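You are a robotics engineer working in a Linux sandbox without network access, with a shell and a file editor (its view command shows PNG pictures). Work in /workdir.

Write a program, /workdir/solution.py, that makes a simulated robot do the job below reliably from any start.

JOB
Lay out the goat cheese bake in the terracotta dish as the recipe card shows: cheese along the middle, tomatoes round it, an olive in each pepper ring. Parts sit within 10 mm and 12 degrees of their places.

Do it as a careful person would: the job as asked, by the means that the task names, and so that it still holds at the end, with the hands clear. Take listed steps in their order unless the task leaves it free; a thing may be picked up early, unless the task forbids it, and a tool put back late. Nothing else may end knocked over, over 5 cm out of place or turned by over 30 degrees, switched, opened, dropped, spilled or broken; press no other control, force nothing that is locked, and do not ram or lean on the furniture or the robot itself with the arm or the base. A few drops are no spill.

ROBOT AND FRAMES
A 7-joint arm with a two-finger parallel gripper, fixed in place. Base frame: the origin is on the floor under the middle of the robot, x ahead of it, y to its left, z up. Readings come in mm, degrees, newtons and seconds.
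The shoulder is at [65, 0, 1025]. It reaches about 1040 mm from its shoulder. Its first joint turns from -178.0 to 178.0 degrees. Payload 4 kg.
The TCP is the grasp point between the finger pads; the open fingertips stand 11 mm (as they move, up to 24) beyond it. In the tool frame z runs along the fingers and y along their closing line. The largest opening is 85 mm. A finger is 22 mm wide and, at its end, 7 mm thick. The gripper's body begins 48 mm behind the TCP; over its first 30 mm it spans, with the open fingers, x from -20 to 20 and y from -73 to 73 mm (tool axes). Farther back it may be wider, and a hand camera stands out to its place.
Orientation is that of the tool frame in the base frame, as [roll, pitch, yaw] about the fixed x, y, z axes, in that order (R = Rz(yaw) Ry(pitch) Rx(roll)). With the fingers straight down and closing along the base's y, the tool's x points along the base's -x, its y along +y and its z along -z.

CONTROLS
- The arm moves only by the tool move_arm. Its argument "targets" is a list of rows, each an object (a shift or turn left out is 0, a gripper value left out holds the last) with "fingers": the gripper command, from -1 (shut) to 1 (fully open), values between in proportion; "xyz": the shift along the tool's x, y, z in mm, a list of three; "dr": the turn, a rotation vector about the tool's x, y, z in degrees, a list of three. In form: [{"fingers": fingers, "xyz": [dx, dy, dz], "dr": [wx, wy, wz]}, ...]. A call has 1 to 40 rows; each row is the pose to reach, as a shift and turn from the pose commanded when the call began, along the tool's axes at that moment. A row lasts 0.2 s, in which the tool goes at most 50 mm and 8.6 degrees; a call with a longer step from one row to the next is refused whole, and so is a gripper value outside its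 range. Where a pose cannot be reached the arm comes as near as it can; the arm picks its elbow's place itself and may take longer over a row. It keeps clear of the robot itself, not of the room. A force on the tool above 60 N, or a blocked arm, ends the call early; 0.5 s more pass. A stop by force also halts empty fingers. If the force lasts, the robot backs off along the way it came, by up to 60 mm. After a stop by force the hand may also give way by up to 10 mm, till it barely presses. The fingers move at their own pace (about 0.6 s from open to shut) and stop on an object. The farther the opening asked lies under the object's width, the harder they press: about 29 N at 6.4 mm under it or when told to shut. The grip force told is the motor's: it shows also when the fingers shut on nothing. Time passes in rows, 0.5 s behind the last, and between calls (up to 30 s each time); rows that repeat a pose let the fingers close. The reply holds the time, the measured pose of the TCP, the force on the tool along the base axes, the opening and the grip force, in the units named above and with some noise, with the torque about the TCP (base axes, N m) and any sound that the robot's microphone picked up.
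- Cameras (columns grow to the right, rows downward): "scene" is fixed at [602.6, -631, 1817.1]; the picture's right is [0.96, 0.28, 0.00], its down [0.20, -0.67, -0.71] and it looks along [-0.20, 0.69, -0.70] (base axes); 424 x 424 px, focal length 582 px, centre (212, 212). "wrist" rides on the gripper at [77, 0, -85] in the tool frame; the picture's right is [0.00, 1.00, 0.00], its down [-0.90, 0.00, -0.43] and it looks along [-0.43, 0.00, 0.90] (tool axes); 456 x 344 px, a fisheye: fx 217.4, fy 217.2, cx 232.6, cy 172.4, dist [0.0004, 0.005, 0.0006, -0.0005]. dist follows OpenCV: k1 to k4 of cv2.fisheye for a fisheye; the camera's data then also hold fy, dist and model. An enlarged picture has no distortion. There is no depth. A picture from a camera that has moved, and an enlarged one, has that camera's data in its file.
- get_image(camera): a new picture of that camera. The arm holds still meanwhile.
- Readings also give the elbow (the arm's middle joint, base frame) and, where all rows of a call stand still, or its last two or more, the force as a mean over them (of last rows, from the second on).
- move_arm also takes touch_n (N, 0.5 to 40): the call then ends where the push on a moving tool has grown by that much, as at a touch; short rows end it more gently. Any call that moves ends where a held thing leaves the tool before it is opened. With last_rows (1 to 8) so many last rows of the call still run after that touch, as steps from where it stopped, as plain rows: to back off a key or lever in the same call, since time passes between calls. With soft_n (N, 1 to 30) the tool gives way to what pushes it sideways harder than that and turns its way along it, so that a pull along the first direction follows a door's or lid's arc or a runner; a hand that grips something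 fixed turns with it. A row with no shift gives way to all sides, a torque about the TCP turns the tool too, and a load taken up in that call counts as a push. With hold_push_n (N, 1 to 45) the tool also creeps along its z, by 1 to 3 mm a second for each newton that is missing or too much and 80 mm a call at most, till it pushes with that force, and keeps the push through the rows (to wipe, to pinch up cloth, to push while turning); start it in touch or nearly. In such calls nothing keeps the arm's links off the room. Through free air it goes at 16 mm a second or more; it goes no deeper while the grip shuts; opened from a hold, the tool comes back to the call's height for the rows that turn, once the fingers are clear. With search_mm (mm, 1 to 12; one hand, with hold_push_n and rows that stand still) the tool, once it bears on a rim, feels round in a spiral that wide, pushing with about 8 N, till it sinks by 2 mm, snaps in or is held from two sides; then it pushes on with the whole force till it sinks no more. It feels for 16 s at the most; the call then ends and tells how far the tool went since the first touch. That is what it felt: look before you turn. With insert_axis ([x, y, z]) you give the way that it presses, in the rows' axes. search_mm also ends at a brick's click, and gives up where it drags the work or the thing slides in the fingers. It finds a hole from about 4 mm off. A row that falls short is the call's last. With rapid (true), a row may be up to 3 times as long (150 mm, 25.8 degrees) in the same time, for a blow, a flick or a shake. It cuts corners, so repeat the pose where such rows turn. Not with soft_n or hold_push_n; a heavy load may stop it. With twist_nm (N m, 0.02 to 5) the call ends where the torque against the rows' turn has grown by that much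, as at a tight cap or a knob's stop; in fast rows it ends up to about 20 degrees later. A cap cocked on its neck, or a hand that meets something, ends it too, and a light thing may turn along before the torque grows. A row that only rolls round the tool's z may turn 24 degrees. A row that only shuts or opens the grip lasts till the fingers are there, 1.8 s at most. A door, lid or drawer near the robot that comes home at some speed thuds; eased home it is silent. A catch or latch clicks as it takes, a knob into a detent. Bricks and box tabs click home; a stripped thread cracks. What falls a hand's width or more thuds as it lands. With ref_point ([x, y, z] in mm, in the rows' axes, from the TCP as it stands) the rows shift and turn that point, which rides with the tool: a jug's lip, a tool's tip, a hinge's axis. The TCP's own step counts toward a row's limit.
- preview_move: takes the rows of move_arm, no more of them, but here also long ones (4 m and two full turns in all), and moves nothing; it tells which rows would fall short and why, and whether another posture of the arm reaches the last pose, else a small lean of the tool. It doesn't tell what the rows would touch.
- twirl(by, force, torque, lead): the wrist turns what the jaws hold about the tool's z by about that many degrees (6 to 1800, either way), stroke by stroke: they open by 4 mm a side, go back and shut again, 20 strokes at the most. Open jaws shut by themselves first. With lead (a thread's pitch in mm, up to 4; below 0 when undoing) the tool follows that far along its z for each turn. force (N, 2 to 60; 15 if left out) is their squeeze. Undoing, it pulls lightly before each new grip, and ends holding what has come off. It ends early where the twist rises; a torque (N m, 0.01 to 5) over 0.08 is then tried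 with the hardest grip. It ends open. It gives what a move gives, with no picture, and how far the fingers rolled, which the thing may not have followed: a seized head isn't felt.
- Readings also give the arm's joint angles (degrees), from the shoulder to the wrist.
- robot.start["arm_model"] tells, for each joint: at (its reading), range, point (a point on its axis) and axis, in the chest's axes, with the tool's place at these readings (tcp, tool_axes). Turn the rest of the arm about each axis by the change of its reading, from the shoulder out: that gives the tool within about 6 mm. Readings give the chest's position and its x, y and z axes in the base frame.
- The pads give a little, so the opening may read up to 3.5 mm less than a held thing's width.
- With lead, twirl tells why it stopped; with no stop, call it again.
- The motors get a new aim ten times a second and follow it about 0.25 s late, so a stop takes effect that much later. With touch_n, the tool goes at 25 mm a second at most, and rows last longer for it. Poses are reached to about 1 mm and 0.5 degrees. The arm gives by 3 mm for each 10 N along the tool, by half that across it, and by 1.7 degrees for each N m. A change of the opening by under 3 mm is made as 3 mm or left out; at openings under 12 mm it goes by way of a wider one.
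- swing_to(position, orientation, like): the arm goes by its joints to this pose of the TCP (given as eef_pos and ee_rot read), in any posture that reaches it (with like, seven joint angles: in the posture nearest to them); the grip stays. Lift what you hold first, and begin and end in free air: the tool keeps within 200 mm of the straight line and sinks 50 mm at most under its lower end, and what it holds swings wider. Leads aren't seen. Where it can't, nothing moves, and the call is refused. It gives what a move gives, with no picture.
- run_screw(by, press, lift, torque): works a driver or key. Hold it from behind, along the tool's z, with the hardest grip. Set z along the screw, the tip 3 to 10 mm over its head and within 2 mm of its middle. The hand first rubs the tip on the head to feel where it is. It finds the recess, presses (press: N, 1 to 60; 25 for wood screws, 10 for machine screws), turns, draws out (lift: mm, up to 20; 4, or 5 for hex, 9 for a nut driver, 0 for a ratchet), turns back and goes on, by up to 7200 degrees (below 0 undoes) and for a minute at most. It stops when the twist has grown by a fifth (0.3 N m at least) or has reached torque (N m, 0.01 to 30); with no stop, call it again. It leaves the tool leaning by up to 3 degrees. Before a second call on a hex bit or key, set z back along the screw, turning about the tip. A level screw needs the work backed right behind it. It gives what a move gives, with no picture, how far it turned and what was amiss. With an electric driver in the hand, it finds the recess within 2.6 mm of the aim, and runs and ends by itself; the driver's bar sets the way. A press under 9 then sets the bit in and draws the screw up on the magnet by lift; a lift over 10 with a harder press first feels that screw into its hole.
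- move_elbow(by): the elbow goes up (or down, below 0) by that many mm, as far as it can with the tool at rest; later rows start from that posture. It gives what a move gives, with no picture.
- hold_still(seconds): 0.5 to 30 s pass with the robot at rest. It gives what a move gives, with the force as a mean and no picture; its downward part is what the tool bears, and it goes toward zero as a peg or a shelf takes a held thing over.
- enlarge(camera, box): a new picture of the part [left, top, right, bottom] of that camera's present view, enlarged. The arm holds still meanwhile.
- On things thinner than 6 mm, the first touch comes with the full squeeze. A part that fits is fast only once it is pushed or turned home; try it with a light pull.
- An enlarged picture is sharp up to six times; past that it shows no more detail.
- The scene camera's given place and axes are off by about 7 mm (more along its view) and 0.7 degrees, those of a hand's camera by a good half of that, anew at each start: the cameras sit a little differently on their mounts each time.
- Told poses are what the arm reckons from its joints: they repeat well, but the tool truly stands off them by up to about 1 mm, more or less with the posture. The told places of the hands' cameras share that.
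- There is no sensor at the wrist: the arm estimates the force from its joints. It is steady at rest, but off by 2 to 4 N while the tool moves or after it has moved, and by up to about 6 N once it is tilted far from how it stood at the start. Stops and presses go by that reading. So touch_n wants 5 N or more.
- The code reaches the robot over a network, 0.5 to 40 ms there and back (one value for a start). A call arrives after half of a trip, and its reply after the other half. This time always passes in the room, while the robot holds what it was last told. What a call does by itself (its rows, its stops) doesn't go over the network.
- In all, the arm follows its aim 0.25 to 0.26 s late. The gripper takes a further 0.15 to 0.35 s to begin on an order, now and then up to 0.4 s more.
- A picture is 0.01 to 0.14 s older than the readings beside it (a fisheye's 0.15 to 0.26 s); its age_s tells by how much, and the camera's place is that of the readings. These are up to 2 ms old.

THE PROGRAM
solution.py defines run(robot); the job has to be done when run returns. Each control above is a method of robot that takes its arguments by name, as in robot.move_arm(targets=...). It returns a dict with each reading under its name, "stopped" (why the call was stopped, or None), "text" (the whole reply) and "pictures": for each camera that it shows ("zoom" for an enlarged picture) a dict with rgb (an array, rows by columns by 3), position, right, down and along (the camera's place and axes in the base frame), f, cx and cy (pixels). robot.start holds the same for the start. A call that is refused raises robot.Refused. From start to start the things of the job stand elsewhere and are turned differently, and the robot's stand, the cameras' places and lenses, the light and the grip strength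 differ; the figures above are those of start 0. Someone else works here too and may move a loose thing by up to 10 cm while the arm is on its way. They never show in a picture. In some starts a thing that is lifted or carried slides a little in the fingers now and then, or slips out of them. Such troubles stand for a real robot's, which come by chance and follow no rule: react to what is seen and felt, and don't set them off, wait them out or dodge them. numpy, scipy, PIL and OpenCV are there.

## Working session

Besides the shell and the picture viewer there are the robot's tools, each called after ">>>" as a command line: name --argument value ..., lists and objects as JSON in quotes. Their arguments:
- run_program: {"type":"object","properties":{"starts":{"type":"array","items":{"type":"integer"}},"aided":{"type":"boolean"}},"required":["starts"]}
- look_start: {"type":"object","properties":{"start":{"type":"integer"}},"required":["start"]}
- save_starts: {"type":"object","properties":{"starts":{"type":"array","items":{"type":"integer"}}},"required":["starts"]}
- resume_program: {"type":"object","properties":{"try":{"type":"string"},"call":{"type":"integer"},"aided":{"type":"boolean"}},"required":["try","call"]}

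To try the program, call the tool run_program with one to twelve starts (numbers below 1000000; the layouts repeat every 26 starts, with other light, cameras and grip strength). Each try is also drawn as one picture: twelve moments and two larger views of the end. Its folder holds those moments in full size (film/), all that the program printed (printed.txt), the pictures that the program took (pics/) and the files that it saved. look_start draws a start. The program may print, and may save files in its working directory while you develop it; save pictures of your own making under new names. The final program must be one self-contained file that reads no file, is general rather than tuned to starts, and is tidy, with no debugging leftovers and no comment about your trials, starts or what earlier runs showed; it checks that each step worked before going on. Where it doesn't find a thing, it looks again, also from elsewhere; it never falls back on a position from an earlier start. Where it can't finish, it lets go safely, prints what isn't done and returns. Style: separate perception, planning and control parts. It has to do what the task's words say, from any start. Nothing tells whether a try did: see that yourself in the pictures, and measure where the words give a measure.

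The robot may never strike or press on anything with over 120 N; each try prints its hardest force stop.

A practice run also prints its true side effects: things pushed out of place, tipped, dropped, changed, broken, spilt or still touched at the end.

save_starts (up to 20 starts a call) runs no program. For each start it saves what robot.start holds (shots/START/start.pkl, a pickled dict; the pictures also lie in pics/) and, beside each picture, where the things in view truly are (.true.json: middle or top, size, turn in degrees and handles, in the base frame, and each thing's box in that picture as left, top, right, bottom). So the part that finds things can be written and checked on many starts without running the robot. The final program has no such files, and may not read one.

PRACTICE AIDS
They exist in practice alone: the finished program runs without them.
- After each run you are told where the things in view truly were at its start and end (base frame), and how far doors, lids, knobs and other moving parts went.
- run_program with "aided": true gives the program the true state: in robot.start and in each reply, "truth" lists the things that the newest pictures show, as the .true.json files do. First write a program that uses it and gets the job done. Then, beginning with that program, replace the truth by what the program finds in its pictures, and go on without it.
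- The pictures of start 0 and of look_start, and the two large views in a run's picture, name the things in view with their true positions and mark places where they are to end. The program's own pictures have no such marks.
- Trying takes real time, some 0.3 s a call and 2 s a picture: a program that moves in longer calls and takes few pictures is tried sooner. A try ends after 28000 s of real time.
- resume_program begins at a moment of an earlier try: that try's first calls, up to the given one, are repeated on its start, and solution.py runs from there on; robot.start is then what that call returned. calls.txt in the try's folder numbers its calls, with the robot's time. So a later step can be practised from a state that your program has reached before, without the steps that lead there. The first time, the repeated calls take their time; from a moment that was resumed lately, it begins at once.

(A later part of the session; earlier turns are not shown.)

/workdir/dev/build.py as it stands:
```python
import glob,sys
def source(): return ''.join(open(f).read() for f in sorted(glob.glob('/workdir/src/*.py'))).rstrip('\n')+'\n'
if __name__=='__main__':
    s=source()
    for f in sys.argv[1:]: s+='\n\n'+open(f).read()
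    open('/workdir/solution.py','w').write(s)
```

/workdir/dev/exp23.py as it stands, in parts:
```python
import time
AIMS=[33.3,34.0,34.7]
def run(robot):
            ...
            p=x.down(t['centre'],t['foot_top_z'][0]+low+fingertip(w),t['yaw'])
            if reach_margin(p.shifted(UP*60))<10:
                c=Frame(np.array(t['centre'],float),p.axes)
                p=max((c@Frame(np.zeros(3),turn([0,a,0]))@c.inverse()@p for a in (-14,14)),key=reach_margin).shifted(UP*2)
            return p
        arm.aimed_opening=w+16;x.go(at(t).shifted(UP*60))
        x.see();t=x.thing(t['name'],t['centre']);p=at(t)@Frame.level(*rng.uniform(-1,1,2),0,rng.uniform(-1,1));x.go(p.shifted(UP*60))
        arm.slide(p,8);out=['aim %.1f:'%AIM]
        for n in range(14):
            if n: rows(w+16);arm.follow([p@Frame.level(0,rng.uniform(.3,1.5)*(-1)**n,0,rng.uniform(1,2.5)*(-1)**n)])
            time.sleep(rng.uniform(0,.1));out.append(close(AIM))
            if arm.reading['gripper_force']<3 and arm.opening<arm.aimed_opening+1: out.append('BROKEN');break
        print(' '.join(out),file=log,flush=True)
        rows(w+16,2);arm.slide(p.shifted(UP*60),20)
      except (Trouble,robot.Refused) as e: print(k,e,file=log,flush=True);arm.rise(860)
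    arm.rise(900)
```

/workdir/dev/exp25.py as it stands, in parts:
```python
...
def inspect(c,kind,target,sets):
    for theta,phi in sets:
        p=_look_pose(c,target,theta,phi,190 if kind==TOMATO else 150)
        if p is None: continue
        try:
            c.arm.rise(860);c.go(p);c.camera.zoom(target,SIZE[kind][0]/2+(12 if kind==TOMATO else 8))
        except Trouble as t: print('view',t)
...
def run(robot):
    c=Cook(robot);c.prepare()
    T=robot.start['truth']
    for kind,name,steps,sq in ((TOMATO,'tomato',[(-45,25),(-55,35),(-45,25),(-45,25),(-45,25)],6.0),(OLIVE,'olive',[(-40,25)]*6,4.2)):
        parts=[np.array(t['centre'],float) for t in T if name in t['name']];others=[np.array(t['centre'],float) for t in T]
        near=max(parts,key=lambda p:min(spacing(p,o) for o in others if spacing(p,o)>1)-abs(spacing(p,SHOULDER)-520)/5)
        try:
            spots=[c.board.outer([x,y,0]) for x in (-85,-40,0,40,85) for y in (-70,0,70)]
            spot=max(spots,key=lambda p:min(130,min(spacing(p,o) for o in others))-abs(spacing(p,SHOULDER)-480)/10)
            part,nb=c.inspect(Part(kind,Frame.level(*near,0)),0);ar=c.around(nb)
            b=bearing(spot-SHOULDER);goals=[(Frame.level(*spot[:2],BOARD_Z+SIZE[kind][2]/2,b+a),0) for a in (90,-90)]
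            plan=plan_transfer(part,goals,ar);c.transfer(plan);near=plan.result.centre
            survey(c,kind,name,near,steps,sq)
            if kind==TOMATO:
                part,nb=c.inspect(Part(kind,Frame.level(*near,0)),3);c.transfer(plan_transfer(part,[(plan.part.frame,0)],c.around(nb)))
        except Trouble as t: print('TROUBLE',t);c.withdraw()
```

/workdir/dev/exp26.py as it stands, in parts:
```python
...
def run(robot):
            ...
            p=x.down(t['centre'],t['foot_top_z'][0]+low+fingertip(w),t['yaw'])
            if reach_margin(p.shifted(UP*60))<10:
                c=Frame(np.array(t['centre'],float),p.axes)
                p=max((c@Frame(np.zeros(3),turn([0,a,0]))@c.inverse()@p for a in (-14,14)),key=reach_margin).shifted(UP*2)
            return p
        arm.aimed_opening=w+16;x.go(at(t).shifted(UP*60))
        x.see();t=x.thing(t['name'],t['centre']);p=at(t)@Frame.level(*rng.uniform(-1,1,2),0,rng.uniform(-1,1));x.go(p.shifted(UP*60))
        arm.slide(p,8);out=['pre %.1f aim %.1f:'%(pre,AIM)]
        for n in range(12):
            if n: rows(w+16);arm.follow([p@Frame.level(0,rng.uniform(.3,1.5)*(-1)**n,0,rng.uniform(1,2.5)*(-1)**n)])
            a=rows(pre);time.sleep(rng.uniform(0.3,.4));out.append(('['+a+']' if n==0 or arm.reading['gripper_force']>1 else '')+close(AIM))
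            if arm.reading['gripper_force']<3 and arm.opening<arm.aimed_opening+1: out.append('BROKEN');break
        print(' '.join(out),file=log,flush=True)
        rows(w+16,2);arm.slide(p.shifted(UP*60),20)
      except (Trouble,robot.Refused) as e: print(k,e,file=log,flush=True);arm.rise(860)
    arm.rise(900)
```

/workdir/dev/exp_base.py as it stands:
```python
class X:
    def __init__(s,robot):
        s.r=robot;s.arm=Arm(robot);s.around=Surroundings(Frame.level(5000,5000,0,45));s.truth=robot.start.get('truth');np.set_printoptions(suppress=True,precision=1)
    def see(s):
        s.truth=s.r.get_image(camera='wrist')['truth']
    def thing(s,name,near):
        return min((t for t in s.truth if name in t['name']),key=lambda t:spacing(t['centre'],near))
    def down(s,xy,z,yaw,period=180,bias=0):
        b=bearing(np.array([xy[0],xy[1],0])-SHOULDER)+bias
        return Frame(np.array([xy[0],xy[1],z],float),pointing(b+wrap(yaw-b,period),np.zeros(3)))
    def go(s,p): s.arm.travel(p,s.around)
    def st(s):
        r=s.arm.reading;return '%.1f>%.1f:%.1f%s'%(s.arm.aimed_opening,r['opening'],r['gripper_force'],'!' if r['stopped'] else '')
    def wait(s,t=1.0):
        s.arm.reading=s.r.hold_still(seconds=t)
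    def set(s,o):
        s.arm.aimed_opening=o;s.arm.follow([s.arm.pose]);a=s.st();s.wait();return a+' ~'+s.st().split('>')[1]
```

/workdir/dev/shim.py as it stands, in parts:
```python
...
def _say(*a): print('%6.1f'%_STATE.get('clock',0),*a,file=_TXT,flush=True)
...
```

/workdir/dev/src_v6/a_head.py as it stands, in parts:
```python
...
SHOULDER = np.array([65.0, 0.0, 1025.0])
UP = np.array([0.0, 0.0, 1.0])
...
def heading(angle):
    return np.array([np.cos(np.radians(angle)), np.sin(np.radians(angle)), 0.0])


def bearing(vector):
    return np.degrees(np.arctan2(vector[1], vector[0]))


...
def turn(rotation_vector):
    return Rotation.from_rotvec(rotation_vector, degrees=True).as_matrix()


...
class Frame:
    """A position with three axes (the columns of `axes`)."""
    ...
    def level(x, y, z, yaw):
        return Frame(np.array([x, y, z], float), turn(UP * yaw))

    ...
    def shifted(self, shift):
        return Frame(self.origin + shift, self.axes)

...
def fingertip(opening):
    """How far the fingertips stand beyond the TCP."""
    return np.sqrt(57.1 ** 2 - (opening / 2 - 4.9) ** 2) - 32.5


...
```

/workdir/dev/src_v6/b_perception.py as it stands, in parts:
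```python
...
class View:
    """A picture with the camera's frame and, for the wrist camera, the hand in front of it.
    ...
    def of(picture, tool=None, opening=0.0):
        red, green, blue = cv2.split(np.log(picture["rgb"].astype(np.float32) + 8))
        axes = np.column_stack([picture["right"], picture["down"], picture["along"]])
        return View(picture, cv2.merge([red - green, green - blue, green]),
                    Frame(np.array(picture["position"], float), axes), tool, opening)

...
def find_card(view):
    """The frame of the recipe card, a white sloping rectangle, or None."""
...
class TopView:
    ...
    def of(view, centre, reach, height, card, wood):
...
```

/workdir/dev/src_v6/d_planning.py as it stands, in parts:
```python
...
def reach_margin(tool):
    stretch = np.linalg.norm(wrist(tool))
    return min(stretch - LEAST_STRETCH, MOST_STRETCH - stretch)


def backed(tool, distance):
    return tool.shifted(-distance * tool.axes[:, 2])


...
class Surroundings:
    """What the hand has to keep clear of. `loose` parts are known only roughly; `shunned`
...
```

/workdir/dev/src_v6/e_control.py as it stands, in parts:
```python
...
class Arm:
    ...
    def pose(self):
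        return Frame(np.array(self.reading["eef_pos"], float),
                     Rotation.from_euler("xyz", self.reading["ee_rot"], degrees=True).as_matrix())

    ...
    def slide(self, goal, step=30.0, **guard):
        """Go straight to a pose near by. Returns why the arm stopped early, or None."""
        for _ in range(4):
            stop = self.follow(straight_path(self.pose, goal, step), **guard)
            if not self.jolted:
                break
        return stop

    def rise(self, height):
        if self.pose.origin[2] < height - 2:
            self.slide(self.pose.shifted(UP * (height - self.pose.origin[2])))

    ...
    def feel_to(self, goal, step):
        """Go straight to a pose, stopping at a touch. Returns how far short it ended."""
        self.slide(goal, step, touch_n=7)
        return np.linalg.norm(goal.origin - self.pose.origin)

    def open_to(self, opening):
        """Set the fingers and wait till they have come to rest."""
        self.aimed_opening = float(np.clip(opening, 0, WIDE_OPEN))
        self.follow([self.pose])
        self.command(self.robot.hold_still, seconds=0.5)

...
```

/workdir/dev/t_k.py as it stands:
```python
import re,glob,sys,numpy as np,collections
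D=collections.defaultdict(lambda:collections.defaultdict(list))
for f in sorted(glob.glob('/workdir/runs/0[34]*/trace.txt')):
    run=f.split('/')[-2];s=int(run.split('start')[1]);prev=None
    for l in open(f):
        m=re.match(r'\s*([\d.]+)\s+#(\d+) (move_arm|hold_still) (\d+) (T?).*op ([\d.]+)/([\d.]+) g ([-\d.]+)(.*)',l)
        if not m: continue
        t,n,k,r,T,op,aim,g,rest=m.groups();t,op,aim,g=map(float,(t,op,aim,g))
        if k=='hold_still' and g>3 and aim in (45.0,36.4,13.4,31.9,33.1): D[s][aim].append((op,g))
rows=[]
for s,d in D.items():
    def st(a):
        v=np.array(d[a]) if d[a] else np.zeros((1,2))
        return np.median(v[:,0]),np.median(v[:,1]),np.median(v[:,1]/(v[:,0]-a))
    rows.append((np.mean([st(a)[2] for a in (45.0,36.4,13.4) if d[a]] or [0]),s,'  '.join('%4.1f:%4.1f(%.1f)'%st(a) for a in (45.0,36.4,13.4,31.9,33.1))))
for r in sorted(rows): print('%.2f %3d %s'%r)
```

```bash
cd /workdir; cat > dev/exp28.py <<'E'
import time,os
def run(robot):
    for v in range(99):
        try: os.mkdir('/tmp/var28_%d'%v);break
        except FileExistsError: pass
    name,w,AIM,low,cross,pitch=VARS[v%len(VARS)]
    x=X(robot);arm=x.arm;arm.rise(1075);rng=np.random.default_rng()
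    card=find_card(View.of(robot.start['pictures']['scene']));x.around=Surroundings(card)
    T=robot.start['truth'];out=[name]
    items=[t for t in T if 'tomato' in t['name']]
    def rows(o,n=1):
        t0=arm.reading['clock'];arm.aimed_opening=o
        arm.reading=r=robot.move_arm(targets=[{'fingers':o/42.5-1}]*n)
        return '%.1f:%.0f%s(%.1f)'%(r['opening'],r['gripper_force'],'!'*bool(r['stopped']),r['clock']-t0)
    for k,t in enumerate(items):
      try:
        def at(t):
            p=x.down(t['centre'],t['foot_top_z'][0]+low+fingertip(w),t['yaw']+cross)
            if reach_margin(p.shifted(UP*60))<10:
                c=Frame(np.array(t['centre'],float),p.axes);ax=np.cross(UP,heading(bearing(p.origin-SHOULDER)))
                p=max((Frame(c.origin+turn(ax*a)@(p.origin-c.origin),turn(ax*a)@p.axes) for a in (-12,12)),key=reach_margin).shifted(UP*2)
            return p
        o=w+(16 if not cross else 7);arm.aimed_opening=o;x.go(at(t).shifted(UP*60))
        p=at(t)@Frame.level(*rng.uniform(-1,1,2),0,rng.uniform(-1,1));x.go(p.shifted(UP*60))
        arm.feel_to(p,5);time.sleep(rng.uniform(0,.1));a=rows(AIM);x.wait(.5);out.append(a+'>%.1f:%.0f'%(arm.opening,arm.reading['gripper_force']))
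        rows(o,2);arm.slide(p.shifted(UP*60),20)
      except (Trouble,robot.Refused) as e: out.append(str(e));arm.rise(860)
    arm.rise(900);print(*out)
VARS=[('a31.2',38.5,31.2,9,0,0),('a30.4',38.5,30.4,9,0,0),('L56',63,56,9,90,0),('L54',63,54,9,90,0)]
E
rm -rf /tmp/var28_*; python3 dev/build.py dev/exp_base.py dev/exp28.py
```

```text
(no output)
```

>>> run_program --starts '[52,52,52,52]' --aided true

```text
start 52: the program ran to its end; ended at 81 s after 45 calls; force stops 0; side effects: bake tomato broken; bake tomato broken; bake tomato broken; picture: runs/055_start52/film.png
truly, at the start (base frame, mm): terracotta dish middle [320.0, 467.0, 762.0], turned -2.0 degrees; plum tomato middle [-31.0, 642.0, 760.0], turned 48.0 degrees; plum tomato middle [33.0, 578.0, 760.0], turned 54.0 degrees; plum tomato middle [29.0, 702.0, 760.0], turned 51.0 degrees; plum tomato middle [93.0, 638.0, 760.0], turned 38.0 degrees; plum tomato middle [90.0, 762.0, 760.0], turned 40.0 degrees; plum tomato middle [153.0, 698.0, 760.0], turned 54.0 degrees; goat cheese round middle [662.0, 279.0, 750.0], turned 77.0 degrees; pepper ring middle [656.0, 55.0, 745.0], turned 20.0 degrees; black olive middle [571.0, 33.0, 748.0], turned -62.0 degrees; goat cheese round middle [233.0, 198.0, 750.0], turned 47.0 degrees; pepper ring middle [300.0, 151.0, 745.0], turned -64.0 degrees; black olive middle [403.0, 34.0, 748.0], turned 169.0 degrees; goat cheese round middle [450.0, 93.0, 762.0], turned -122.0 degrees; pepper ring middle [400.0, 161.0, 757.0], turned -20.0 degrees; black olive middle [539.0, 345.0, 749.0], turned -11.0 degrees
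truly, at the end (base frame, mm): terracotta dish middle [320.0, 467.0, 762.0], turned -2.0 degrees; plum tomato middle [-31.0, 642.0, 760.0], turned 48.0 degrees; plum tomato middle [34.0, 578.0, 760.0], turned 54.0 degrees; plum tomato middle [28.0, 703.0, 760.0], turned 52.0 degrees; plum tomato middle [94.0, 637.0, 760.0], turned 37.0 degrees; plum tomato middle [90.0, 761.0, 760.0], turned 40.0 degrees; plum tomato middle [154.0, 698.0, 760.0], turned 55.0 degrees; goat cheese round middle [662.0, 279.0, 750.0], turned 77.0 degrees; pepper ring middle [656.0, 55.0, 745.0], turned 20.0 degrees; black olive middle [571.0, 33.0, 748.0], turned -62.0 degrees; goat cheese round middle [233.0, 198.0, 750.0], turned 47.0 degrees; pepper ring middle [300.0, 151.0, 745.0], turned -64.0 degrees; black olive middle [403.0, 34.0, 748.0], turned 169.0 degrees; goat cheese round middle [450.0, 93.0, 762.0], turned -122.0 degrees; pepper ring middle [400.0, 161.0, 757.0], turned -20.0 degrees; black olive middle [539.0, 345.0, 749.0], turned -11.0 degrees
a31.2 33.2:8(1.8)>33.7:9 33.2:8(1.9)>33.2:8 33.7:10(1.8)>33.7:10 33.7:15(2.0)>34.0:13 34.0:12(2.2)>34.0:12 29.2:32(1.4)>31.3:0
```

```bash
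cd /workdir; mkdir /tmp/var28_1
```

```text
(no output)
```

>>> run_program --starts '[52]' --aided true

```text
start 52: the program ran to its end; ended at 79 s after 44 calls; force stops 0; side effects: bake tomato broken; bake tomato broken; bake tomato broken; bake tomato broken; picture: runs/056_start52/film.png
truly, at the start (base frame, mm): terracotta dish middle [320.0, 467.0, 762.0], turned -2.0 degrees; plum tomato middle [-31.0, 642.0, 760.0], turned 48.0 degrees; plum tomato middle [33.0, 578.0, 760.0], turned 54.0 degrees; plum tomato middle [29.0, 702.0, 760.0], turned 51.0 degrees; plum tomato middle [93.0, 638.0, 760.0], turned 38.0 degrees; plum tomato middle [90.0, 762.0, 760.0], turned 40.0 degrees; plum tomato middle [153.0, 698.0, 760.0], turned 54.0 degrees; goat cheese round middle [662.0, 279.0, 750.0], turned 77.0 degrees; pepper ring middle [656.0, 55.0, 745.0], turned 20.0 degrees; black olive middle [571.0, 33.0, 748.0], turned -62.0 degrees; goat cheese round middle [233.0, 198.0, 750.0], turned 47.0 degrees; pepper ring middle [300.0, 151.0, 745.0], turned -64.0 degrees; black olive middle [403.0, 34.0, 748.0], turned 169.0 degrees; goat cheese round middle [450.0, 93.0, 762.0], turned -122.0 degrees; pepper ring middle [400.0, 161.0, 757.0], turned -20.0 degrees; black olive middle [539.0, 345.0, 749.0], turned -11.0 degrees
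truly, at the end (base frame, mm): terracotta dish middle [320.0, 467.0, 762.0], turned -2.0 degrees; plum tomato middle [-31.0, 642.0, 760.0], turned 48.0 degrees; plum tomato middle [32.0, 577.0, 760.0], turned 54.0 degrees; plum tomato middle [29.0, 702.0, 760.0], turned 52.0 degrees; plum tomato middle [93.0, 638.0, 760.0], turned 38.0 degrees; plum tomato middle [90.0, 762.0, 760.0], turned 40.0 degrees; plum tomato middle [154.0, 699.0, 760.0], turned 54.0 degrees; goat cheese round middle [662.0, 279.0, 750.0], turned 77.0 degrees; pepper ring middle [656.0, 55.0, 745.0], turned 20.0 degrees; black olive middle [571.0, 33.0, 748.0], turned -62.0 degrees; goat cheese round middle [233.0, 198.0, 750.0], turned 47.0 degrees; pepper ring middle [300.0, 151.0, 745.0], turned -64.0 degrees; black olive middle [403.0, 34.0, 748.0], turned 169.0 degrees; goat cheese round middle [450.0, 93.0, 762.0], turned -122.0 degrees; pepper ring middle [400.0, 161.0, 757.0], turned -20.0 degrees; black olive middle [539.0, 345.0, 749.0], turned -11.0 degrees
L56 55.6:0!(2.0)>55.9:0 58.8:11(1.8)>58.8:11 57.6:0!(2.2)>57.6:0 55.9:36(1.3)>56.8:0 58.5:8(1.1)>58.5:8 55.9:0!(2.0)>55.9:0
```

```bash
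cd /workdir; python3 - <<'E'
s=open('dev/exp23.py').read()
s=s.replace("AIMS=[33.3,34.0,34.7]","AIMS=[35.6,36.3,37.0]").replace("range(14)","range(12)")
s=s.replace("if arm.reading['gripper_force']<3 and arm.opening<arm.aimed_opening+1: out.append('BROKEN');break","if arm.reading['gripper_force']<.5: out.append('NONE');break")
s=s.replace("'%.1f:%.0f%s(%.1f)'","'%.1f:%.1f%s(%.1f)'")
s=s.replace("""        print(' '.join(out)""","""        arm.slide(arm.pose.shifted(UP*15),5);x.see();out.append('lift %s %.1f'%(x.thing(t['name'],t['centre'])['centre'][2]-t['centre'][2],arm.reading['gripper_force']));arm.slide(p,5)
        print(' '.join(out)""")
open('dev/exp29.py','w').write(s)
E
python3 dev/build.py dev/exp_base.py dev/exp29.py
```

```text
(no output)
```

>>> run_program --starts '[52]' --aided true

```text
start 52: the program ran to its end; ended at 185 s after 157 calls; force stops 0; side effects: bake tomato broken; bake tomato broken; bake tomato broken; bake tomato broken; picture: runs/057_start52/film.png
truly, at the start (base frame, mm): terracotta dish middle [320.0, 467.0, 762.0], turned -2.0 degrees; plum tomato middle [-31.0, 642.0, 760.0], turned 48.0 degrees; plum tomato middle [33.0, 578.0, 760.0], turned 54.0 degrees; plum tomato middle [29.0, 702.0, 760.0], turned 51.0 degrees; plum tomato middle [93.0, 638.0, 760.0], turned 38.0 degrees; plum tomato middle [90.0, 762.0, 760.0], turned 40.0 degrees; plum tomato middle [153.0, 698.0, 760.0], turned 54.0 degrees; goat cheese round middle [662.0, 279.0, 750.0], turned 77.0 degrees; pepper ring middle [656.0, 55.0, 745.0], turned 20.0 degrees; black olive middle [571.0, 33.0, 748.0], turned -62.0 degrees; goat cheese round middle [233.0, 198.0, 750.0], turned 47.0 degrees; pepper ring middle [300.0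, 151.0, 745.0], turned -64.0 degrees; black olive middle [403.0, 34.0, 748.0], turned 169.0 degrees; goat cheese round middle [450.0, 93.0, 762.0], turned -122.0 degrees; pepper ring middle [400.0, 161.0, 757.0], turned -20.0 degrees; black olive middle [539.0, 345.0, 749.0], turned -11.0 degrees
truly, at the end (base frame, mm): terracotta dish middle [320.0, 467.0, 762.0], turned -2.0 degrees; plum tomato middle [-31.0, 642.0, 760.0], turned 48.0 degrees; plum tomato middle [34.0, 576.0, 760.0], turned 53.0 degrees; plum tomato middle [29.0, 703.0, 760.0], turned 56.0 degrees; plum tomato middle [92.0, 637.0, 760.0], turned 36.0 degrees; plum tomato middle [91.0, 762.0, 760.0], turned 42.0 degrees; plum tomato middle [152.0, 696.0, 760.0], turned 58.0 degrees; goat cheese round middle [662.0, 279.0, 750.0], turned 77.0 degrees; pepper ring middle [656.0, 55.0, 745.0], turned 20.0 degrees; black olive middle [571.0, 33.0, 748.0], turned -62.0 degrees; goat cheese round middle [233.0, 198.0, 750.0], turned 47.0 degrees; pepper ring middle [300.0, 151.0, 745.0], turned -64.0 degrees; black olive middle [403.0, 34.0, 748.0], turned 169.0 degrees; goat cheese round middle [450.0, 93.0, 762.0], turned -122.0 degrees; pepper ring middle [400.0, 161.0, 757.0], turned -20.0 degrees; black olive middle [539.0, 345.0, 749.0], turned -11.0 degrees
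```

```bash
cd /workdir; cat runs/057_start52/trace.txt
```

```text
aim 35.6: 36.7:6.7(1.4) 32.0:25.0(1.3)>36.4:0.1!(0.9) NONE lift 0.0 0.0
aim 36.3: 36.4:0.1!(2.0) NONE lift 0.0 0.0
aim 37.0: 38.1:1.3(1.2) 37.6:3.3(1.3) 37.6:0.3(1.1) 38.1:1.2(1.2) 37.2:1.3(1.2) 37.6:1.8(1.2)>38.1:1.7(0.7) 37.6:0.7(1.1) 37.2:2.0(1.0)>37.6:2.3(0.7) 37.6:1.2(1.2) 38.1:1.1(1.2) 37.2:1.4(1.1) 37.6:2.2(1.2)>38.1:2.0(0.7) lift 0.0 0.0
aim 35.6: 36.7:4.6(1.3) 37.2:5.1(1.2) 37.2:4.9(1.2) 37.2:4.7(1.2) 36.7:5.7(1.0) 32.0:25.1(1.4)>36.0:0.0!(0.8) NONE lift 0.0 0.0
aim 36.3: 36.4:5.2(1.4) 36.7:0.2!(1.8) NONE lift 0.0 0.0
aim 37.0: 37.6:1.1(1.0) 36.7:5.5(1.2)>37.2:5.2(0.7) 37.6:1.0(1.2) 38.1:1.4(1.1) 37.2:1.1(1.2) NONE lift 0.0 0.1
```

```bash
cd /workdir; cat > dev/exp30.py <<'E'
import time,os
def run(robot):
    x=X(robot);arm=x.arm;arm.rise(1075);rng=np.random.default_rng()
    card=find_card(View.of(robot.start['pictures']['scene']));x.around=Surroundings(card)
    T=robot.start['truth']
    items=[t for t in T if 'tomato' in t['name']]
    def st(): r=arm.reading;return '%.1f:%.1f z%.1f F%.0f%s'%(r['opening'],r['gripper_force'],r['eef_pos'][2]-p.origin[2],r['contact_force'][2],'!'*bool(r['stopped']))
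    for k,t in enumerate(items):
      try:
        w=38.5;low=6;o=(34.5,35.3,36.1)[k%3];out=['o %.1f'%o]
        def at(t):
            p=x.down(t['centre'],t['foot_top_z'][0]+low+fingertip(w),t['yaw'])
            if reach_margin(p.shifted(UP*60))<10:
                c=Frame(np.array(t['centre'],float),p.axes);ax=np.cross(UP,heading(bearing(p.origin-SHOULDER)))
                p=max((Frame(c.origin+turn(ax*a)@(p.origin-c.origin),turn(ax*a)@p.axes) for a in (-12,12)),key=reach_margin).shifted(UP*2)
            return p
        arm.aimed_opening=o;p=at(t);x.go(p.shifted(UP*60));arm.slide(backed(p,24),20);out.append(st())
        for d in (14,10,5,0): arm.slide(backed(p,d),2);out.append(st())
        x.wait(.5);out.append(st())
        arm.slide(arm.pose.shifted(UP*25),5);x.see();t2=x.thing(t['name'],t['centre']);out.append('lift %s tilt %s '%(t2['centre'][2]-t['centre'][2],t2['tilt'])+st());arm.slide(arm.pose.shifted(UP*-(t2['centre'][2]-t['centre'][2])),5)
        arm.open_to(50);arm.slide(p.shifted(UP*60),20)
      except (Trouble,robot.Refused) as e: out.append(str(e));arm.rise(860)
      print(*out,sep=' | ')
    arm.rise(900)
E
python3 dev/build.py dev/exp_base.py dev/exp30.py
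```

```text
(no output)
```

>>> run_program --starts '[52]' --aided true

```text
start 52: the program ran to its end; ended at 122 s after 81 calls; force stops 0; side effects: none; picture: runs/058_start52/film.png
truly, at the start (base frame, mm): terracotta dish middle [320.0, 467.0, 762.0], turned -2.0 degrees; plum tomato middle [-31.0, 642.0, 760.0], turned 48.0 degrees; plum tomato middle [33.0, 578.0, 760.0], turned 54.0 degrees; plum tomato middle [29.0, 702.0, 760.0], turned 51.0 degrees; plum tomato middle [93.0, 638.0, 760.0], turned 38.0 degrees; plum tomato middle [90.0, 762.0, 760.0], turned 40.0 degrees; plum tomato middle [153.0, 698.0, 760.0], turned 54.0 degrees; goat cheese round middle [662.0, 279.0, 750.0], turned 77.0 degrees; pepper ring middle [656.0, 55.0, 745.0], turned 20.0 degrees; black olive middle [571.0, 33.0, 748.0], turned -62.0 degrees; goat cheese round middle [233.0, 198.0, 750.0], turned 47.0 degrees; pepper ring middle [300.0, 151.0, 745.0], turned -64.0 degrees; black olive middle [403.0, 34.0, 748.0], turned 169.0 degrees; goat cheese round middle [450.0, 93.0, 762.0], turned -122.0 degrees; pepper ring middle [400.0, 161.0, 757.0], turned -20.0 degrees; black olive middle [539.0, 345.0, 749.0], turned -11.0 degrees
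truly, at the end (base frame, mm): terracotta dish middle [320.0, 467.0, 762.0], turned -2.0 degrees; plum tomato middle [-32.0, 642.0, 760.0], turned 47.0 degrees; plum tomato middle [36.0, 573.0, 760.0], turned 53.0 degrees; plum tomato middle [29.0, 702.0, 760.0], turned 51.0 degrees; plum tomato middle [95.0, 632.0, 760.0], turned 38.0 degrees; plum tomato middle [90.0, 762.0, 760.0], turned 40.0 degrees; plum tomato middle [154.0, 700.0, 760.0], turned 57.0 degrees; goat cheese round middle [662.0, 279.0, 750.0], turned 77.0 degrees; pepper ring middle [656.0, 55.0, 745.0], turned 20.0 degrees; black olive middle [571.0, 33.0, 748.0], turned -62.0 degrees; goat cheese round middle [233.0, 198.0, 750.0], turned 47.0 degrees; pepper ring middle [300.0, 151.0, 745.0], turned -64.0 degrees; black olive middle [403.0, 34.0, 748.0], turned 169.0 degrees; goat cheese round middle [450.0, 93.0, 762.0], turned -122.0 degrees; pepper ring middle [400.0, 161.0, 757.0], turned -20.0 degrees; black olive middle [539.0, 345.0, 749.0], turned -11.0 degrees
o 34.5 | 34.0:0.1 z24.5 F-1 | 34.0:0.0 z13.2 F-2 | 34.9:0.6 z11.7 F2 | 35.2:2.9 z10.5 F8 | 36.4:6.9 z8.0 F19 | 36.4:6.8 z7.9 F19 | lift 9.0 tilt 0 35.5:4.0 z18.2 F-2
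o 35.3 | 35.2:0.0 z24.2 F-2 | 35.2:0.0 z13.8 F-1 | 35.5:0.6 z10.9 F1 | 36.0:3.8 z9.1 F8 | 35.2:0.5 z-5.4 F0 | 35.2:0.6 z-5.2 F-0 | lift 27.0 tilt 17 35.2:0.9 z19.6 F-1
o 36.1 | 36.4:0.1 z23.7 F-0 | 36.4:0.1 z13.6 F-1 | 36.4:0.1 z9.3 F-1 | 36.4:0.1 z5.7 F0 | 36.4:0.5 z0.7 F1 | 36.4:1.2 z0.2 F1 | lift 0.0 tilt 0 36.4:0.1 z24.8 F-0
o 34.5 | 34.3:0.0 z24.2 F-1 | 34.3:0.5 z13.5 F-1 | 34.9:1.2 z11.7 F2 | 35.5:2.6 z10.4 F9 | 36.4:6.8 z8.2 F20 | 34.9:1.6 z-5.5 F3 | lift 26.0 tilt 17 34.9:1.4 z18.3 F-2
o 35.3 | 35.5:0.2 z23.6 F0 | 35.5:0.1 z12.8 F0 | 35.5:0.0 z10.3 F0 | 36.0:0.1 z5.2 F1 | 36.4:2.1 z0.8 F2 | 36.4:1.7 z0.5 F2 | lift 24.0 tilt 1 36.0:1.6 z24.7 F-0
o 36.1 | 36.0:0.0 z23.4 F-1 | 36.0:0.1 z13.6 F-1 | 36.0:0.5 z9.8 F0 | 36.0:1.0 z5.0 F1 | 36.7:1.7 z1.5 F3 | 36.7:2.4 z1.5 F3 | lift 23.0 tilt 0 36.4:1.8 z24.6 F-2
```

```bash
cd /workdir; python3 dev/t_k.py 2>/dev/null | awk '{printf "%s:%s ",$2,$1}'; sed -i "s/^VARS=.*/VARS=[('L55',63,55,9,90,0)]/" dev/exp28.py; python3 - <<'E'
s=open('/workdir/dev/exp28.py').read()
s=s.replace("        rows(o,2);arm.slide","        arm.slide(arm.pose.shifted(UP*15),5);x.see();t2=x.thing(t['name'],t['centre']);out.append('[%d %d]'%(t2['centre'][2]-t['centre'][2],t2['tilt']));arm.slide(p,5)\n        rows(o,2);arm.slide")
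open('/workdir/dev/exp28.py','w').write(s)
E
python3 dev/build.py dev/exp_base.py dev/exp28.py
```

```text
12:1.94 53:2.01 9:2.11 44:2.14 11:2.16 1:2.27 4:2.43 54:2.46 47:2.46 46:2.59 49:2.59 56:2.61 3:2.69 48:2.79 35:2.83 51:2.86 45:2.91 10:2.91 22:3.07 21:3.11 16:3.14 23:3.24 13:3.34 39:3.41 19:3.42 40:3.55 43:3.77 42:3.81 6:3.87 50:3.98 55:4.33 8:4.34 41:4.41 5:4.62 14:4.71 17:5.01 52:5.23 
```

>>> run_program --starts '[14,17,3]' --aided true

```text
start 14: the program ran to its end; ended at 108 s after 67 calls; force stops 0; side effects: bake tomato broken; picture: runs/059_start14/film.png
truly, at the start (base frame, mm): terracotta dish middle [496.0, 82.0, 762.0], turned -89.0 degrees; plum tomato middle [363.0, 489.0, 760.0], turned 5.0 degrees; plum tomato middle [366.0, 399.0, 760.0], turned 12.0 degrees; plum tomato middle [447.0, 492.0, 760.0], turned 9.0 degrees; plum tomato middle [451.0, 402.0, 760.0], turned -4.0 degrees; plum tomato middle [532.0, 496.0, 760.0], turned -2.0 degrees; plum tomato middle [536.0, 406.0, 760.0], turned 11.0 degrees; goat cheese round middle [300.0, 38.0, 750.0], turned 136.0 degrees; pepper ring middle [294.0, -155.0, 751.0], turned 28.0 degrees; black olive middle [296.0, -316.0, 748.0], turned 26.0 degrees; goat cheese round middle [556.0, -382.0, 750.0], turned -95.0 degrees; pepper ring middle [440.0, -286.0, 757.0], turned 171.0 degrees; black olive middle [425.0, -172.0, 760.0], turned 133.0 degrees; goat cheese round middle [564.0, -188.0, 762.0], turned -132.0 degrees; pepper ring middle [481.0, -407.0, 745.0], turned 98.0 degrees; black olive middle [322.0, -363.0, 748.0], turned -175.0 degrees
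truly, at the end (base frame, mm): terracotta dish middle [496.0, 82.0, 762.0], turned -89.0 degrees; plum tomato middle [362.0, 489.0, 760.0], turned 6.0 degrees; plum tomato middle [365.0, 399.0, 760.0], turned 12.0 degrees; plum tomato middle [463.0, 519.0, 760.0], turned 11.0 degrees; plum tomato middle [449.0, 403.0, 760.0], turned -4.0 degrees; plum tomato middle [532.0, 496.0, 760.0], turned -2.0 degrees; plum tomato middle [534.0, 407.0, 760.0], turned 11.0 degrees; goat cheese round middle [300.0, 38.0, 750.0], turned 136.0 degrees; pepper ring middle [294.0, -155.0, 751.0], turned 28.0 degrees; black olive middle [296.0, -316.0, 748.0], turned 26.0 degrees; goat cheese round middle [556.0, -382.0, 750.0], turned -95.0 degrees; pepper ring middle [440.0, -286.0, 757.0], turned 171.0 degrees; black olive middle [425.0, -172.0, 760.0], turned 133.0 degrees; goat cheese round middle [564.0, -188.0, 762.0], turned -132.0 degrees; pepper ring middle [481.0, -407.0, 745.0], turned 98.0 degrees; black olive middle [322.0, -363.0, 748.0], turned -175.0 degrees
L55 58.3:11(1.9)>58.3:11 [14 1] 58.0:14(1.7)>58.0:14 [14 0] 58.3:13(1.9)>58.3:12 [15 0] 57.1:16(1.1)>56.0:0 [15 0] 57.7:14(1.8)>58.0:10 [14 0] 58.0:14(1.9)>58.0:14 [14 0]

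start 17: the program ran to its end; ended at 99 s after 62 calls; force stops 0; side effects: bake tomato broken; picture: runs/059_start17/film.png
truly, at the start (base frame, mm): terracotta dish middle [309.0, 413.0, 762.0], turned -46.0 degrees; plum tomato middle [-16.0, 611.0, 760.0], turned 49.0 degrees; plum tomato middle [49.0, 548.0, 760.0], turned 55.0 degrees; plum tomato middle [44.0, 672.0, 760.0], turned 52.0 degrees; plum tomato middle [108.0, 609.0, 760.0], turned 39.0 degrees; plum tomato middle [103.0, 733.0, 760.0], turned 41.0 degrees; plum tomato middle [167.0, 670.0, 760.0], turned 55.0 degrees; goat cheese round middle [518.0, -55.0, 756.0], turned -35.0 degrees; pepper ring middle [317.0, 178.0, 745.0], turned 112.0 degrees; black olive middle [570.0, -21.0, 748.0], turned -36.0 degrees; goat cheese round middle [569.0, 149.0, 762.0], turned 139.0 degrees; pepper ring middle [416.0, 22.0, 745.0], turned 14.0 degrees; black olive middle [539.0, 75.0, 760.0], turned 161.0 degrees; goat cheese round middle [226.0, 253.0, 750.0], turned 7.0 degrees; pepper ring middle [672.0, 1.0, 745.0], turned -123.0 degrees; black olive middle [583.0, 335.0, 748.0], turned -1.0 degrees
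truly, at the end (base frame, mm): terracotta dish middle [309.0, 413.0, 762.0], turned -46.0 degrees; plum tomato middle [-15.0, 610.0, 760.0], turned 49.0 degrees; plum tomato middle [49.0, 548.0, 760.0], turned 56.0 degrees; plum tomato middle [44.0, 673.0, 760.0], turned 52.0 degrees; plum tomato middle [108.0, 609.0, 760.0], turned 39.0 degrees; plum tomato middle [104.0, 733.0, 760.0], turned 41.0 degrees; plum tomato middle [167.0, 670.0, 760.0], turned 55.0 degrees; goat cheese round middle [518.0, -55.0, 756.0], turned -35.0 degrees; pepper ring middle [317.0, 178.0, 745.0], turned 112.0 degrees; black olive middle [570.0, -21.0, 748.0], turned -36.0 degrees; goat cheese round middle [569.0, 149.0, 762.0], turned 139.0 degrees; pepper ring middle [416.0, 22.0, 745.0], turned 14.0 degrees; black olive middle [539.0, 75.0, 760.0], turned 161.0 degrees; goat cheese round middle [226.0, 253.0, 750.0], turned 7.0 degrees; pepper ring middle [672.0, 1.0, 745.0], turned -123.0 degrees; black olive middle [583.0, 335.0, 748.0], turned -1.0 degrees
L55 57.7:13(1.9)>57.7:11 [14 0] 55.7:0!(2.1)>55.7:0 [0 0] 58.0:9(1.9)>57.7:11 [13 0] 57.7:9(1.8)>57.7:10 [14 1] 57.7:11(1.9)>57.7:11 [14 1] 58.3:15(1.8)>58.3:15 [14 1]

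start 3: the program ran to its end; ended at 98 s after 62 calls; force stops 0; side effects: none; picture: runs/059_start3/film.png
truly, at the start (base frame, mm): terracotta dish middle [370.0, 382.0, 762.0], turned -44.0 degrees; plum tomato middle [68.0, 653.0, 760.0], turned 34.0 degrees; plum tomato middle [114.0, 575.0, 760.0], turned 40.0 degrees; plum tomato middle [141.0, 696.0, 760.0], turned 37.0 degrees; plum tomato middle [187.0, 618.0, 760.0], turned 24.0 degrees; plum tomato middle [215.0, 739.0, 760.0], turned 26.0 degrees; plum tomato middle [260.0, 662.0, 760.0], turned 40.0 degrees; goat cheese round middle [300.0, 170.0, 750.0], turned 109.0 degrees; pepper ring middle [584.0, 292.0, 752.0], turned 131.0 degrees; black olive middle [646.0, 261.0, 748.0], turned 37.0 degrees; goat cheese round middle [615.0, -45.0, 757.0], turned -70.0 degrees; pepper ring middle [554.0, 184.0, 757.0], turned 96.0 degrees; black olive middle [431.0, 85.0, 760.0], turned 136.0 degrees; goat cheese round middle [776.0, 148.0, 750.0], turned 149.0 degrees; pepper ring middle [713.0, 226.0, 745.0], turned -80.0 degrees; black olive middle [745.0, 53.0, 748.0], turned -55.0 degrees
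truly, at the end (base frame, mm): terracotta dish middle [370.0, 382.0, 762.0], turned -44.0 degrees; plum tomato middle [67.0, 652.0, 760.0], turned 34.0 degrees; plum tomato middle [113.0, 575.0, 760.0], turned 41.0 degrees; plum tomato middle [141.0, 697.0, 760.0], turned 37.0 degrees; plum tomato middle [188.0, 618.0, 760.0], turned 24.0 degrees; plum tomato middle [215.0, 740.0, 760.0], turned 26.0 degrees; plum tomato middle [260.0, 661.0, 760.0], turned 39.0 degrees; goat cheese round middle [300.0, 170.0, 750.0], turned 109.0 degrees; pepper ring middle [584.0, 292.0, 752.0], turned 131.0 degrees; black olive middle [646.0, 261.0, 748.0], turned 37.0 degrees; goat cheese round middle [615.0, -45.0, 757.0], turned -70.0 degrees; pepper ring middle [554.0, 184.0, 757.0], turned 96.0 degrees; black olive middle [431.0, 85.0, 760.0], turned 136.0 degrees; goat cheese round middle [776.0, 148.0, 750.0], turned 149.0 degrees; pepper ring middle [713.0, 226.0, 745.0], turned -80.0 degrees; black olive middle [745.0, 53.0, 748.0], turned -55.0 degrees
L55 58.7:10(1.8)>58.7:10 [14 0] 59.0:9(1.2)>59.0:9 [14 0] 58.7:10(1.8)>58.7:10 [14 1] 58.7:10(2.0)>58.7:10 [14 0] 58.3:8(1.0)>58.3:8 [15 0] 59.0:10(1.8)>59.0:10 [14 0]
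```

```bash
cd /workdir; python3 - <<'E'
s=open('dev/exp25.py').read()
s=s.replace("for a in (90,-90)]","for a in (0,180)]").replace("[(-45,25),(-55,35),(-45,25),(-45,25),(-45,25)],6.0","[(40,-20),(55,-30),(40,-20),(40,-20),(40,-20),(40,-20),(55,-30)],8.0").replace("[(-40,25)]*6","[(30,-15)]*8")
s=s.replace("for theta,phi in sets:\n","for theta,phi in sets:\n        _say('view',theta,phi)\n")
open('dev/exp25.py','w').write(s)
E
python3 dev/build.py dev/exp25.py dev/shim.py
```

```text
(no output)
```

>>> run_program --starts '[3,11]' --aided true

```text
start 3: the program ran to its end; ended at 1621 s after 953 calls; force stops 0; side effects: none; picture: runs/060_start3/film.png
truly, at the start (base frame, mm): terracotta dish middle [370.0, 382.0, 762.0], turned -44.0 degrees; plum tomato middle [68.0, 653.0, 760.0], turned 34.0 degrees; plum tomato middle [114.0, 575.0, 760.0], turned 40.0 degrees; plum tomato middle [141.0, 696.0, 760.0], turned 37.0 degrees; plum tomato middle [187.0, 618.0, 760.0], turned 24.0 degrees; plum tomato middle [215.0, 739.0, 760.0], turned 26.0 degrees; plum tomato middle [260.0, 662.0, 760.0], turned 40.0 degrees; goat cheese round middle [300.0, 170.0, 750.0], turned 109.0 degrees; pepper ring middle [584.0, 292.0, 752.0], turned 131.0 degrees; black olive middle [646.0, 261.0, 748.0], turned 37.0 degrees; goat cheese round middle [615.0, -45.0, 757.0], turned -70.0 degrees; pepper ring middle [554.0, 184.0, 757.0], turned 96.0 degrees; black olive middle [431.0, 85.0, 760.0], turned 136.0 degrees; goat cheese round middle [776.0, 148.0, 750.0], turned 149.0 degrees; pepper ring middle [713.0, 226.0, 745.0], turned -80.0 degrees; black olive middle [745.0, 53.0, 748.0], turned -55.0 degrees
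truly, at the end (base frame, mm): terracotta dish middle [370.0, 382.0, 762.0], turned -44.0 degrees; plum tomato middle [68.0, 653.0, 760.0], turned 34.0 degrees; plum tomato middle [123.0, 555.0, 759.0], turned 41.0 degrees; plum tomato middle [141.0, 696.0, 760.0], turned 37.0 degrees; plum tomato middle [187.0, 618.0, 760.0], turned 24.0 degrees; plum tomato middle [215.0, 739.0, 760.0], turned 26.0 degrees; plum tomato middle [260.0, 662.0, 760.0], turned 40.0 degrees; goat cheese round middle [300.0, 170.0, 750.0], turned 109.0 degrees; pepper ring middle [584.0, 292.0, 752.0], turned 131.0 degrees; black olive middle [646.0, 261.0, 748.0], turned 37.0 degrees; goat cheese round middle [616.0, -46.0, 757.0], turned -70.0 degrees; pepper ring middle [554.0, 184.0, 757.0], turned 96.0 degrees; black olive middle [548.0, 89.0, 761.0], turned 162.0 degrees; goat cheese round middle [776.0, 148.0, 750.0], turned 149.0 degrees; pepper ring middle [713.0, 226.0, 745.0], turned -80.0 degrees; black olive middle [745.0, 53.0, 748.0], turned -55.0 degrees
 op 58.7:9.8
 short 3.4
tomato at [544.  83. 770.] yaw 7.0 tilt 64 pic 52
view the arm did not get there
 low 4.8 9.1 reach 203 216 raised 0.0 2.0
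 short 0.6
 grip 55.0>58.3:9.8
 turned 40 -20 tilt 6 op 58.3:9.7
 short 0.2
tomato at [543.  85. 768.] yaw 15.0 tilt 0 pic 61
view the arm did not get there
view the arm did not get there
 low 4.8 9.1 reach 178 211 raised 0.0 2.0
 short 0.7
 grip 55.0>58.7:9.6
 turned 40 -20 tilt 60 op 58.7:9.6
 short 2.2
tomato at [549.  62. 768.] yaw 13.0 tilt 0 pic 67
 low 4.0 7.8 reach 140 219 raised 0.0 2.0
 short 0.3
 grip 55.0>58.7:10.3
 turned 55 -30 tilt 85 op 58.7:9.9
 short 3.2
tomato at [543.0, 82.0, 767.0] yaw 16.0 tilt 155
TROUBLE the arm did not get there
olive at [543.  78. 760.] yaw -171.0 tilt 0 pic 84
view the arm did not get there
view the arm did not get there
 low 2.2 5.3 reach 210 216 raised 0.0 0.5
 short 0.8
 grip 18.8>21.6:7.6
 turned 30 -15 tilt 45 op 21.6:6.9
 short 1.2
olive at [545.  81. 761.] yaw -171.0 tilt 54 pic 91
view the arm did not get there
view the arm did not get there
 low 2.2 5.3 reach 209 219 raised 0.0 0.5
 short 0.5
 grip 18.8>21.6:8.1
 turned 30 -15 tilt 98 op 21.6:7.4
 short 0.7
olive at [544.  83. 760.] yaw 179.0 tilt 108 pic 98
view the arm did not get there
view the arm did not get there
 low 2.2 5.3 reach 204 209 raised 0.0 0.5
 short 0.4
 grip 18.8>22.0:8.3
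 turned 30 -15 tilt 153 op 22.0:7.7
 short 0.6
olive at [542.  84. 759.] yaw 175.0 tilt 150 pic 105
view the arm did not get there
 low 2.2 5.3 reach 190 206 raised 0.0 0.5
 short 0.3
 grip 18.8>22.0:7.6
 turned 30 -15 tilt 163 op 22.0:7.7
 short 0.7
olive at [544.  83. 760.] yaw -177.0 tilt 167 pic 110
 low 2.2 5.3 reach 215 215 raised 0.0 0.5
 short 0.4
 grip 18.8>21.6:7.4
 turned 30 -15 tilt 128 op 21.6:7.4
 short 0.5
olive at [545.  83. 760.] yaw 177.0 tilt 125 pic 116
view the arm did not get there
 low 2.2 5.3 reach 199 206 raised 0.0 0.5
 short 0.8
 grip 18.8>21.6:5.8
 turned 30 -15 tilt 80 op 21.6:6.4
 short 0.3
olive at [546.  82. 760.] yaw 168.0 tilt 82 pic 121
view the arm did not get there
view the arm did not get there
 low 2.2 5.3 reach 174 193 raised 0.0 0.5
 short 0.5
 grip 18.8>21.2:6.0
 turned 30 -15 tilt 36 op 21.2:6.4
 short 0.4
olive at [548.  88. 760.] yaw 161.0 tilt 0 pic 127
view the arm did not get there
view the arm did not get there
 low 2.2 5.3 reach 155 181 raised 0.0 0.5
 short 1.3
 grip 18.8>21.6:7.3
 turned 30 -15 tilt 45 op 21.6:6.8
 short 0.4
olive at [548.0, 89.0, 761.0] yaw 162.0 tilt 53

start 11: the program ran to its end; ended at 702 s after 381 calls; force stops 0; side effects: none; picture: runs/060_start11/film.png
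truly, at the start (base frame, mm): terracotta dish middle [386.0, 403.0, 762.0], turned -44.0 degrees; plum tomato middle [84.0, 611.0, 760.0], turned 50.0 degrees; plum tomato middle [150.0, 550.0, 760.0], turned 57.0 degrees; plum tomato middle [142.0, 673.0, 760.0], turned 54.0 degrees; plum tomato middle [208.0, 612.0, 760.0], turned 41.0 degrees; plum tomato middle [199.0, 736.0, 760.0], turned 43.0 degrees; plum tomato middle [265.0, 675.0, 760.0], turned 56.0 degrees; goat cheese round middle [745.0, 47.0, 750.0], turned 75.0 degrees; pepper ring middle [664.0, 102.0, 757.0], turned 158.0 degrees; black olive middle [547.0, 229.0, 760.0], turned -155.0 degrees; goat cheese round middle [819.0, 131.0, 750.0], turned -167.0 degrees; pepper ring middle [603.0, -4.0, 757.0], turned -167.0 degrees; black olive middle [433.0, 59.0, 748.0], turned 155.0 degrees; goat cheese round middle [639.0, 328.0, 757.0], turned -19.0 degrees; pepper ring middle [271.0, 267.0, 745.0], turned -55.0 degrees; black olive middle [484.0, 139.0, 760.0], turned 72.0 degrees
truly, at the end (base frame, mm): terracotta dish middle [386.0, 403.0, 762.0], turned -44.0 degrees; plum tomato middle [84.0, 611.0, 760.0], turned 50.0 degrees; plum tomato middle [664.0, 223.0, 771.0], turned 12.0 degrees; plum tomato middle [142.0, 673.0, 760.0], turned 54.0 degrees; plum tomato middle [208.0, 612.0, 760.0], turned 41.0 degrees; plum tomato middle [199.0, 736.0, 760.0], turned 43.0 degrees; plum tomato middle [265.0, 675.0, 760.0], turned 56.0 degrees; goat cheese round middle [745.0, 47.0, 750.0], turned 75.0 degrees; pepper ring middle [664.0, 102.0, 757.0], turned 158.0 degrees; black olive middle [669.0, 197.0, 760.0], turned -163.0 degrees; goat cheese round middle [819.0, 131.0, 750.0], turned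 -167.0 degrees; pepper ring middle [603.0, -4.0, 757.0], turned -167.0 degrees; black olive middle [433.0, 59.0, 748.0], turned 155.0 degrees; goat cheese round middle [639.0, 328.0, 756.0], turned -19.0 degrees; pepper ring middle [271.0, 267.0, 745.0], turned -55.0 degrees; black olive middle [484.0, 139.0, 760.0], turned 72.0 degrees
tomato at [669. 203. 768.] yaw 19.0 tilt 0 pic 15
 low 4.8 9.1 reach 53 73 raised 0.0 2.0
 short 0.9
 grip 55.0>59.2:8.9
 turned 40 -20 tilt 60 op 59.2:9.2
 short 3.2
tomato at [669. 202. 770.] yaw 17.0 tilt 64 pic 25
 low 4.0 7.8 reach 23 69 raised 0.0 2.0
 short 0.5
 grip 55.0>58.8:7.3
 turned 55 -30 tilt 150 op 58.8:7.7
 short 0.2
tomato at [671. 200. 767.] yaw 6.0 tilt 158 pic 33
 low 4.8 9.1 reach 11 96 raised 0.0 2.0
 short 0.7
 grip 55.0>59.2:8.5
 turned 40 -20 tilt 141 op 59.2:8.5
 short 1.1
tomato at [670. 203. 767.] yaw 12.0 tilt 155 pic 41
 low 4.8 9.1 reach 29 85 raised 0.0 2.0
 short 0.4
 grip 55.0>59.2:9.7
 turned 40 -20 tilt 95 op 58.8:9.6
 short 2.6
tomato at [665. 222. 767.] yaw 15.0 tilt 155 pic 49
 low 4.8 9.1 reach 32 81 raised 0.0 2.0
 short 0.4
 grip 55.0>59.2:9.5
 turned 40 -20 tilt 94 op 58.8:9.1
 short 3.3
tomato at [665. 225. 768.] yaw 17.0 tilt 110 pic 57
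 low 4.8 9.1 reach 37 77 raised 0.0 2.0
 short 1.0
 grip 55.0>58.8:9.8
 turned 40 -20 tilt 50 op 58.8:9.6
 short 4.0
tomato at [665. 223. 771.] yaw 11.0 tilt 45 pic 65
view the arm did not get there
 low 4.0 7.8 reach -12 87 raised 0.0 2.0
TROUBLE the arm did not get there
TROUBLE something is in the way of the olive
```

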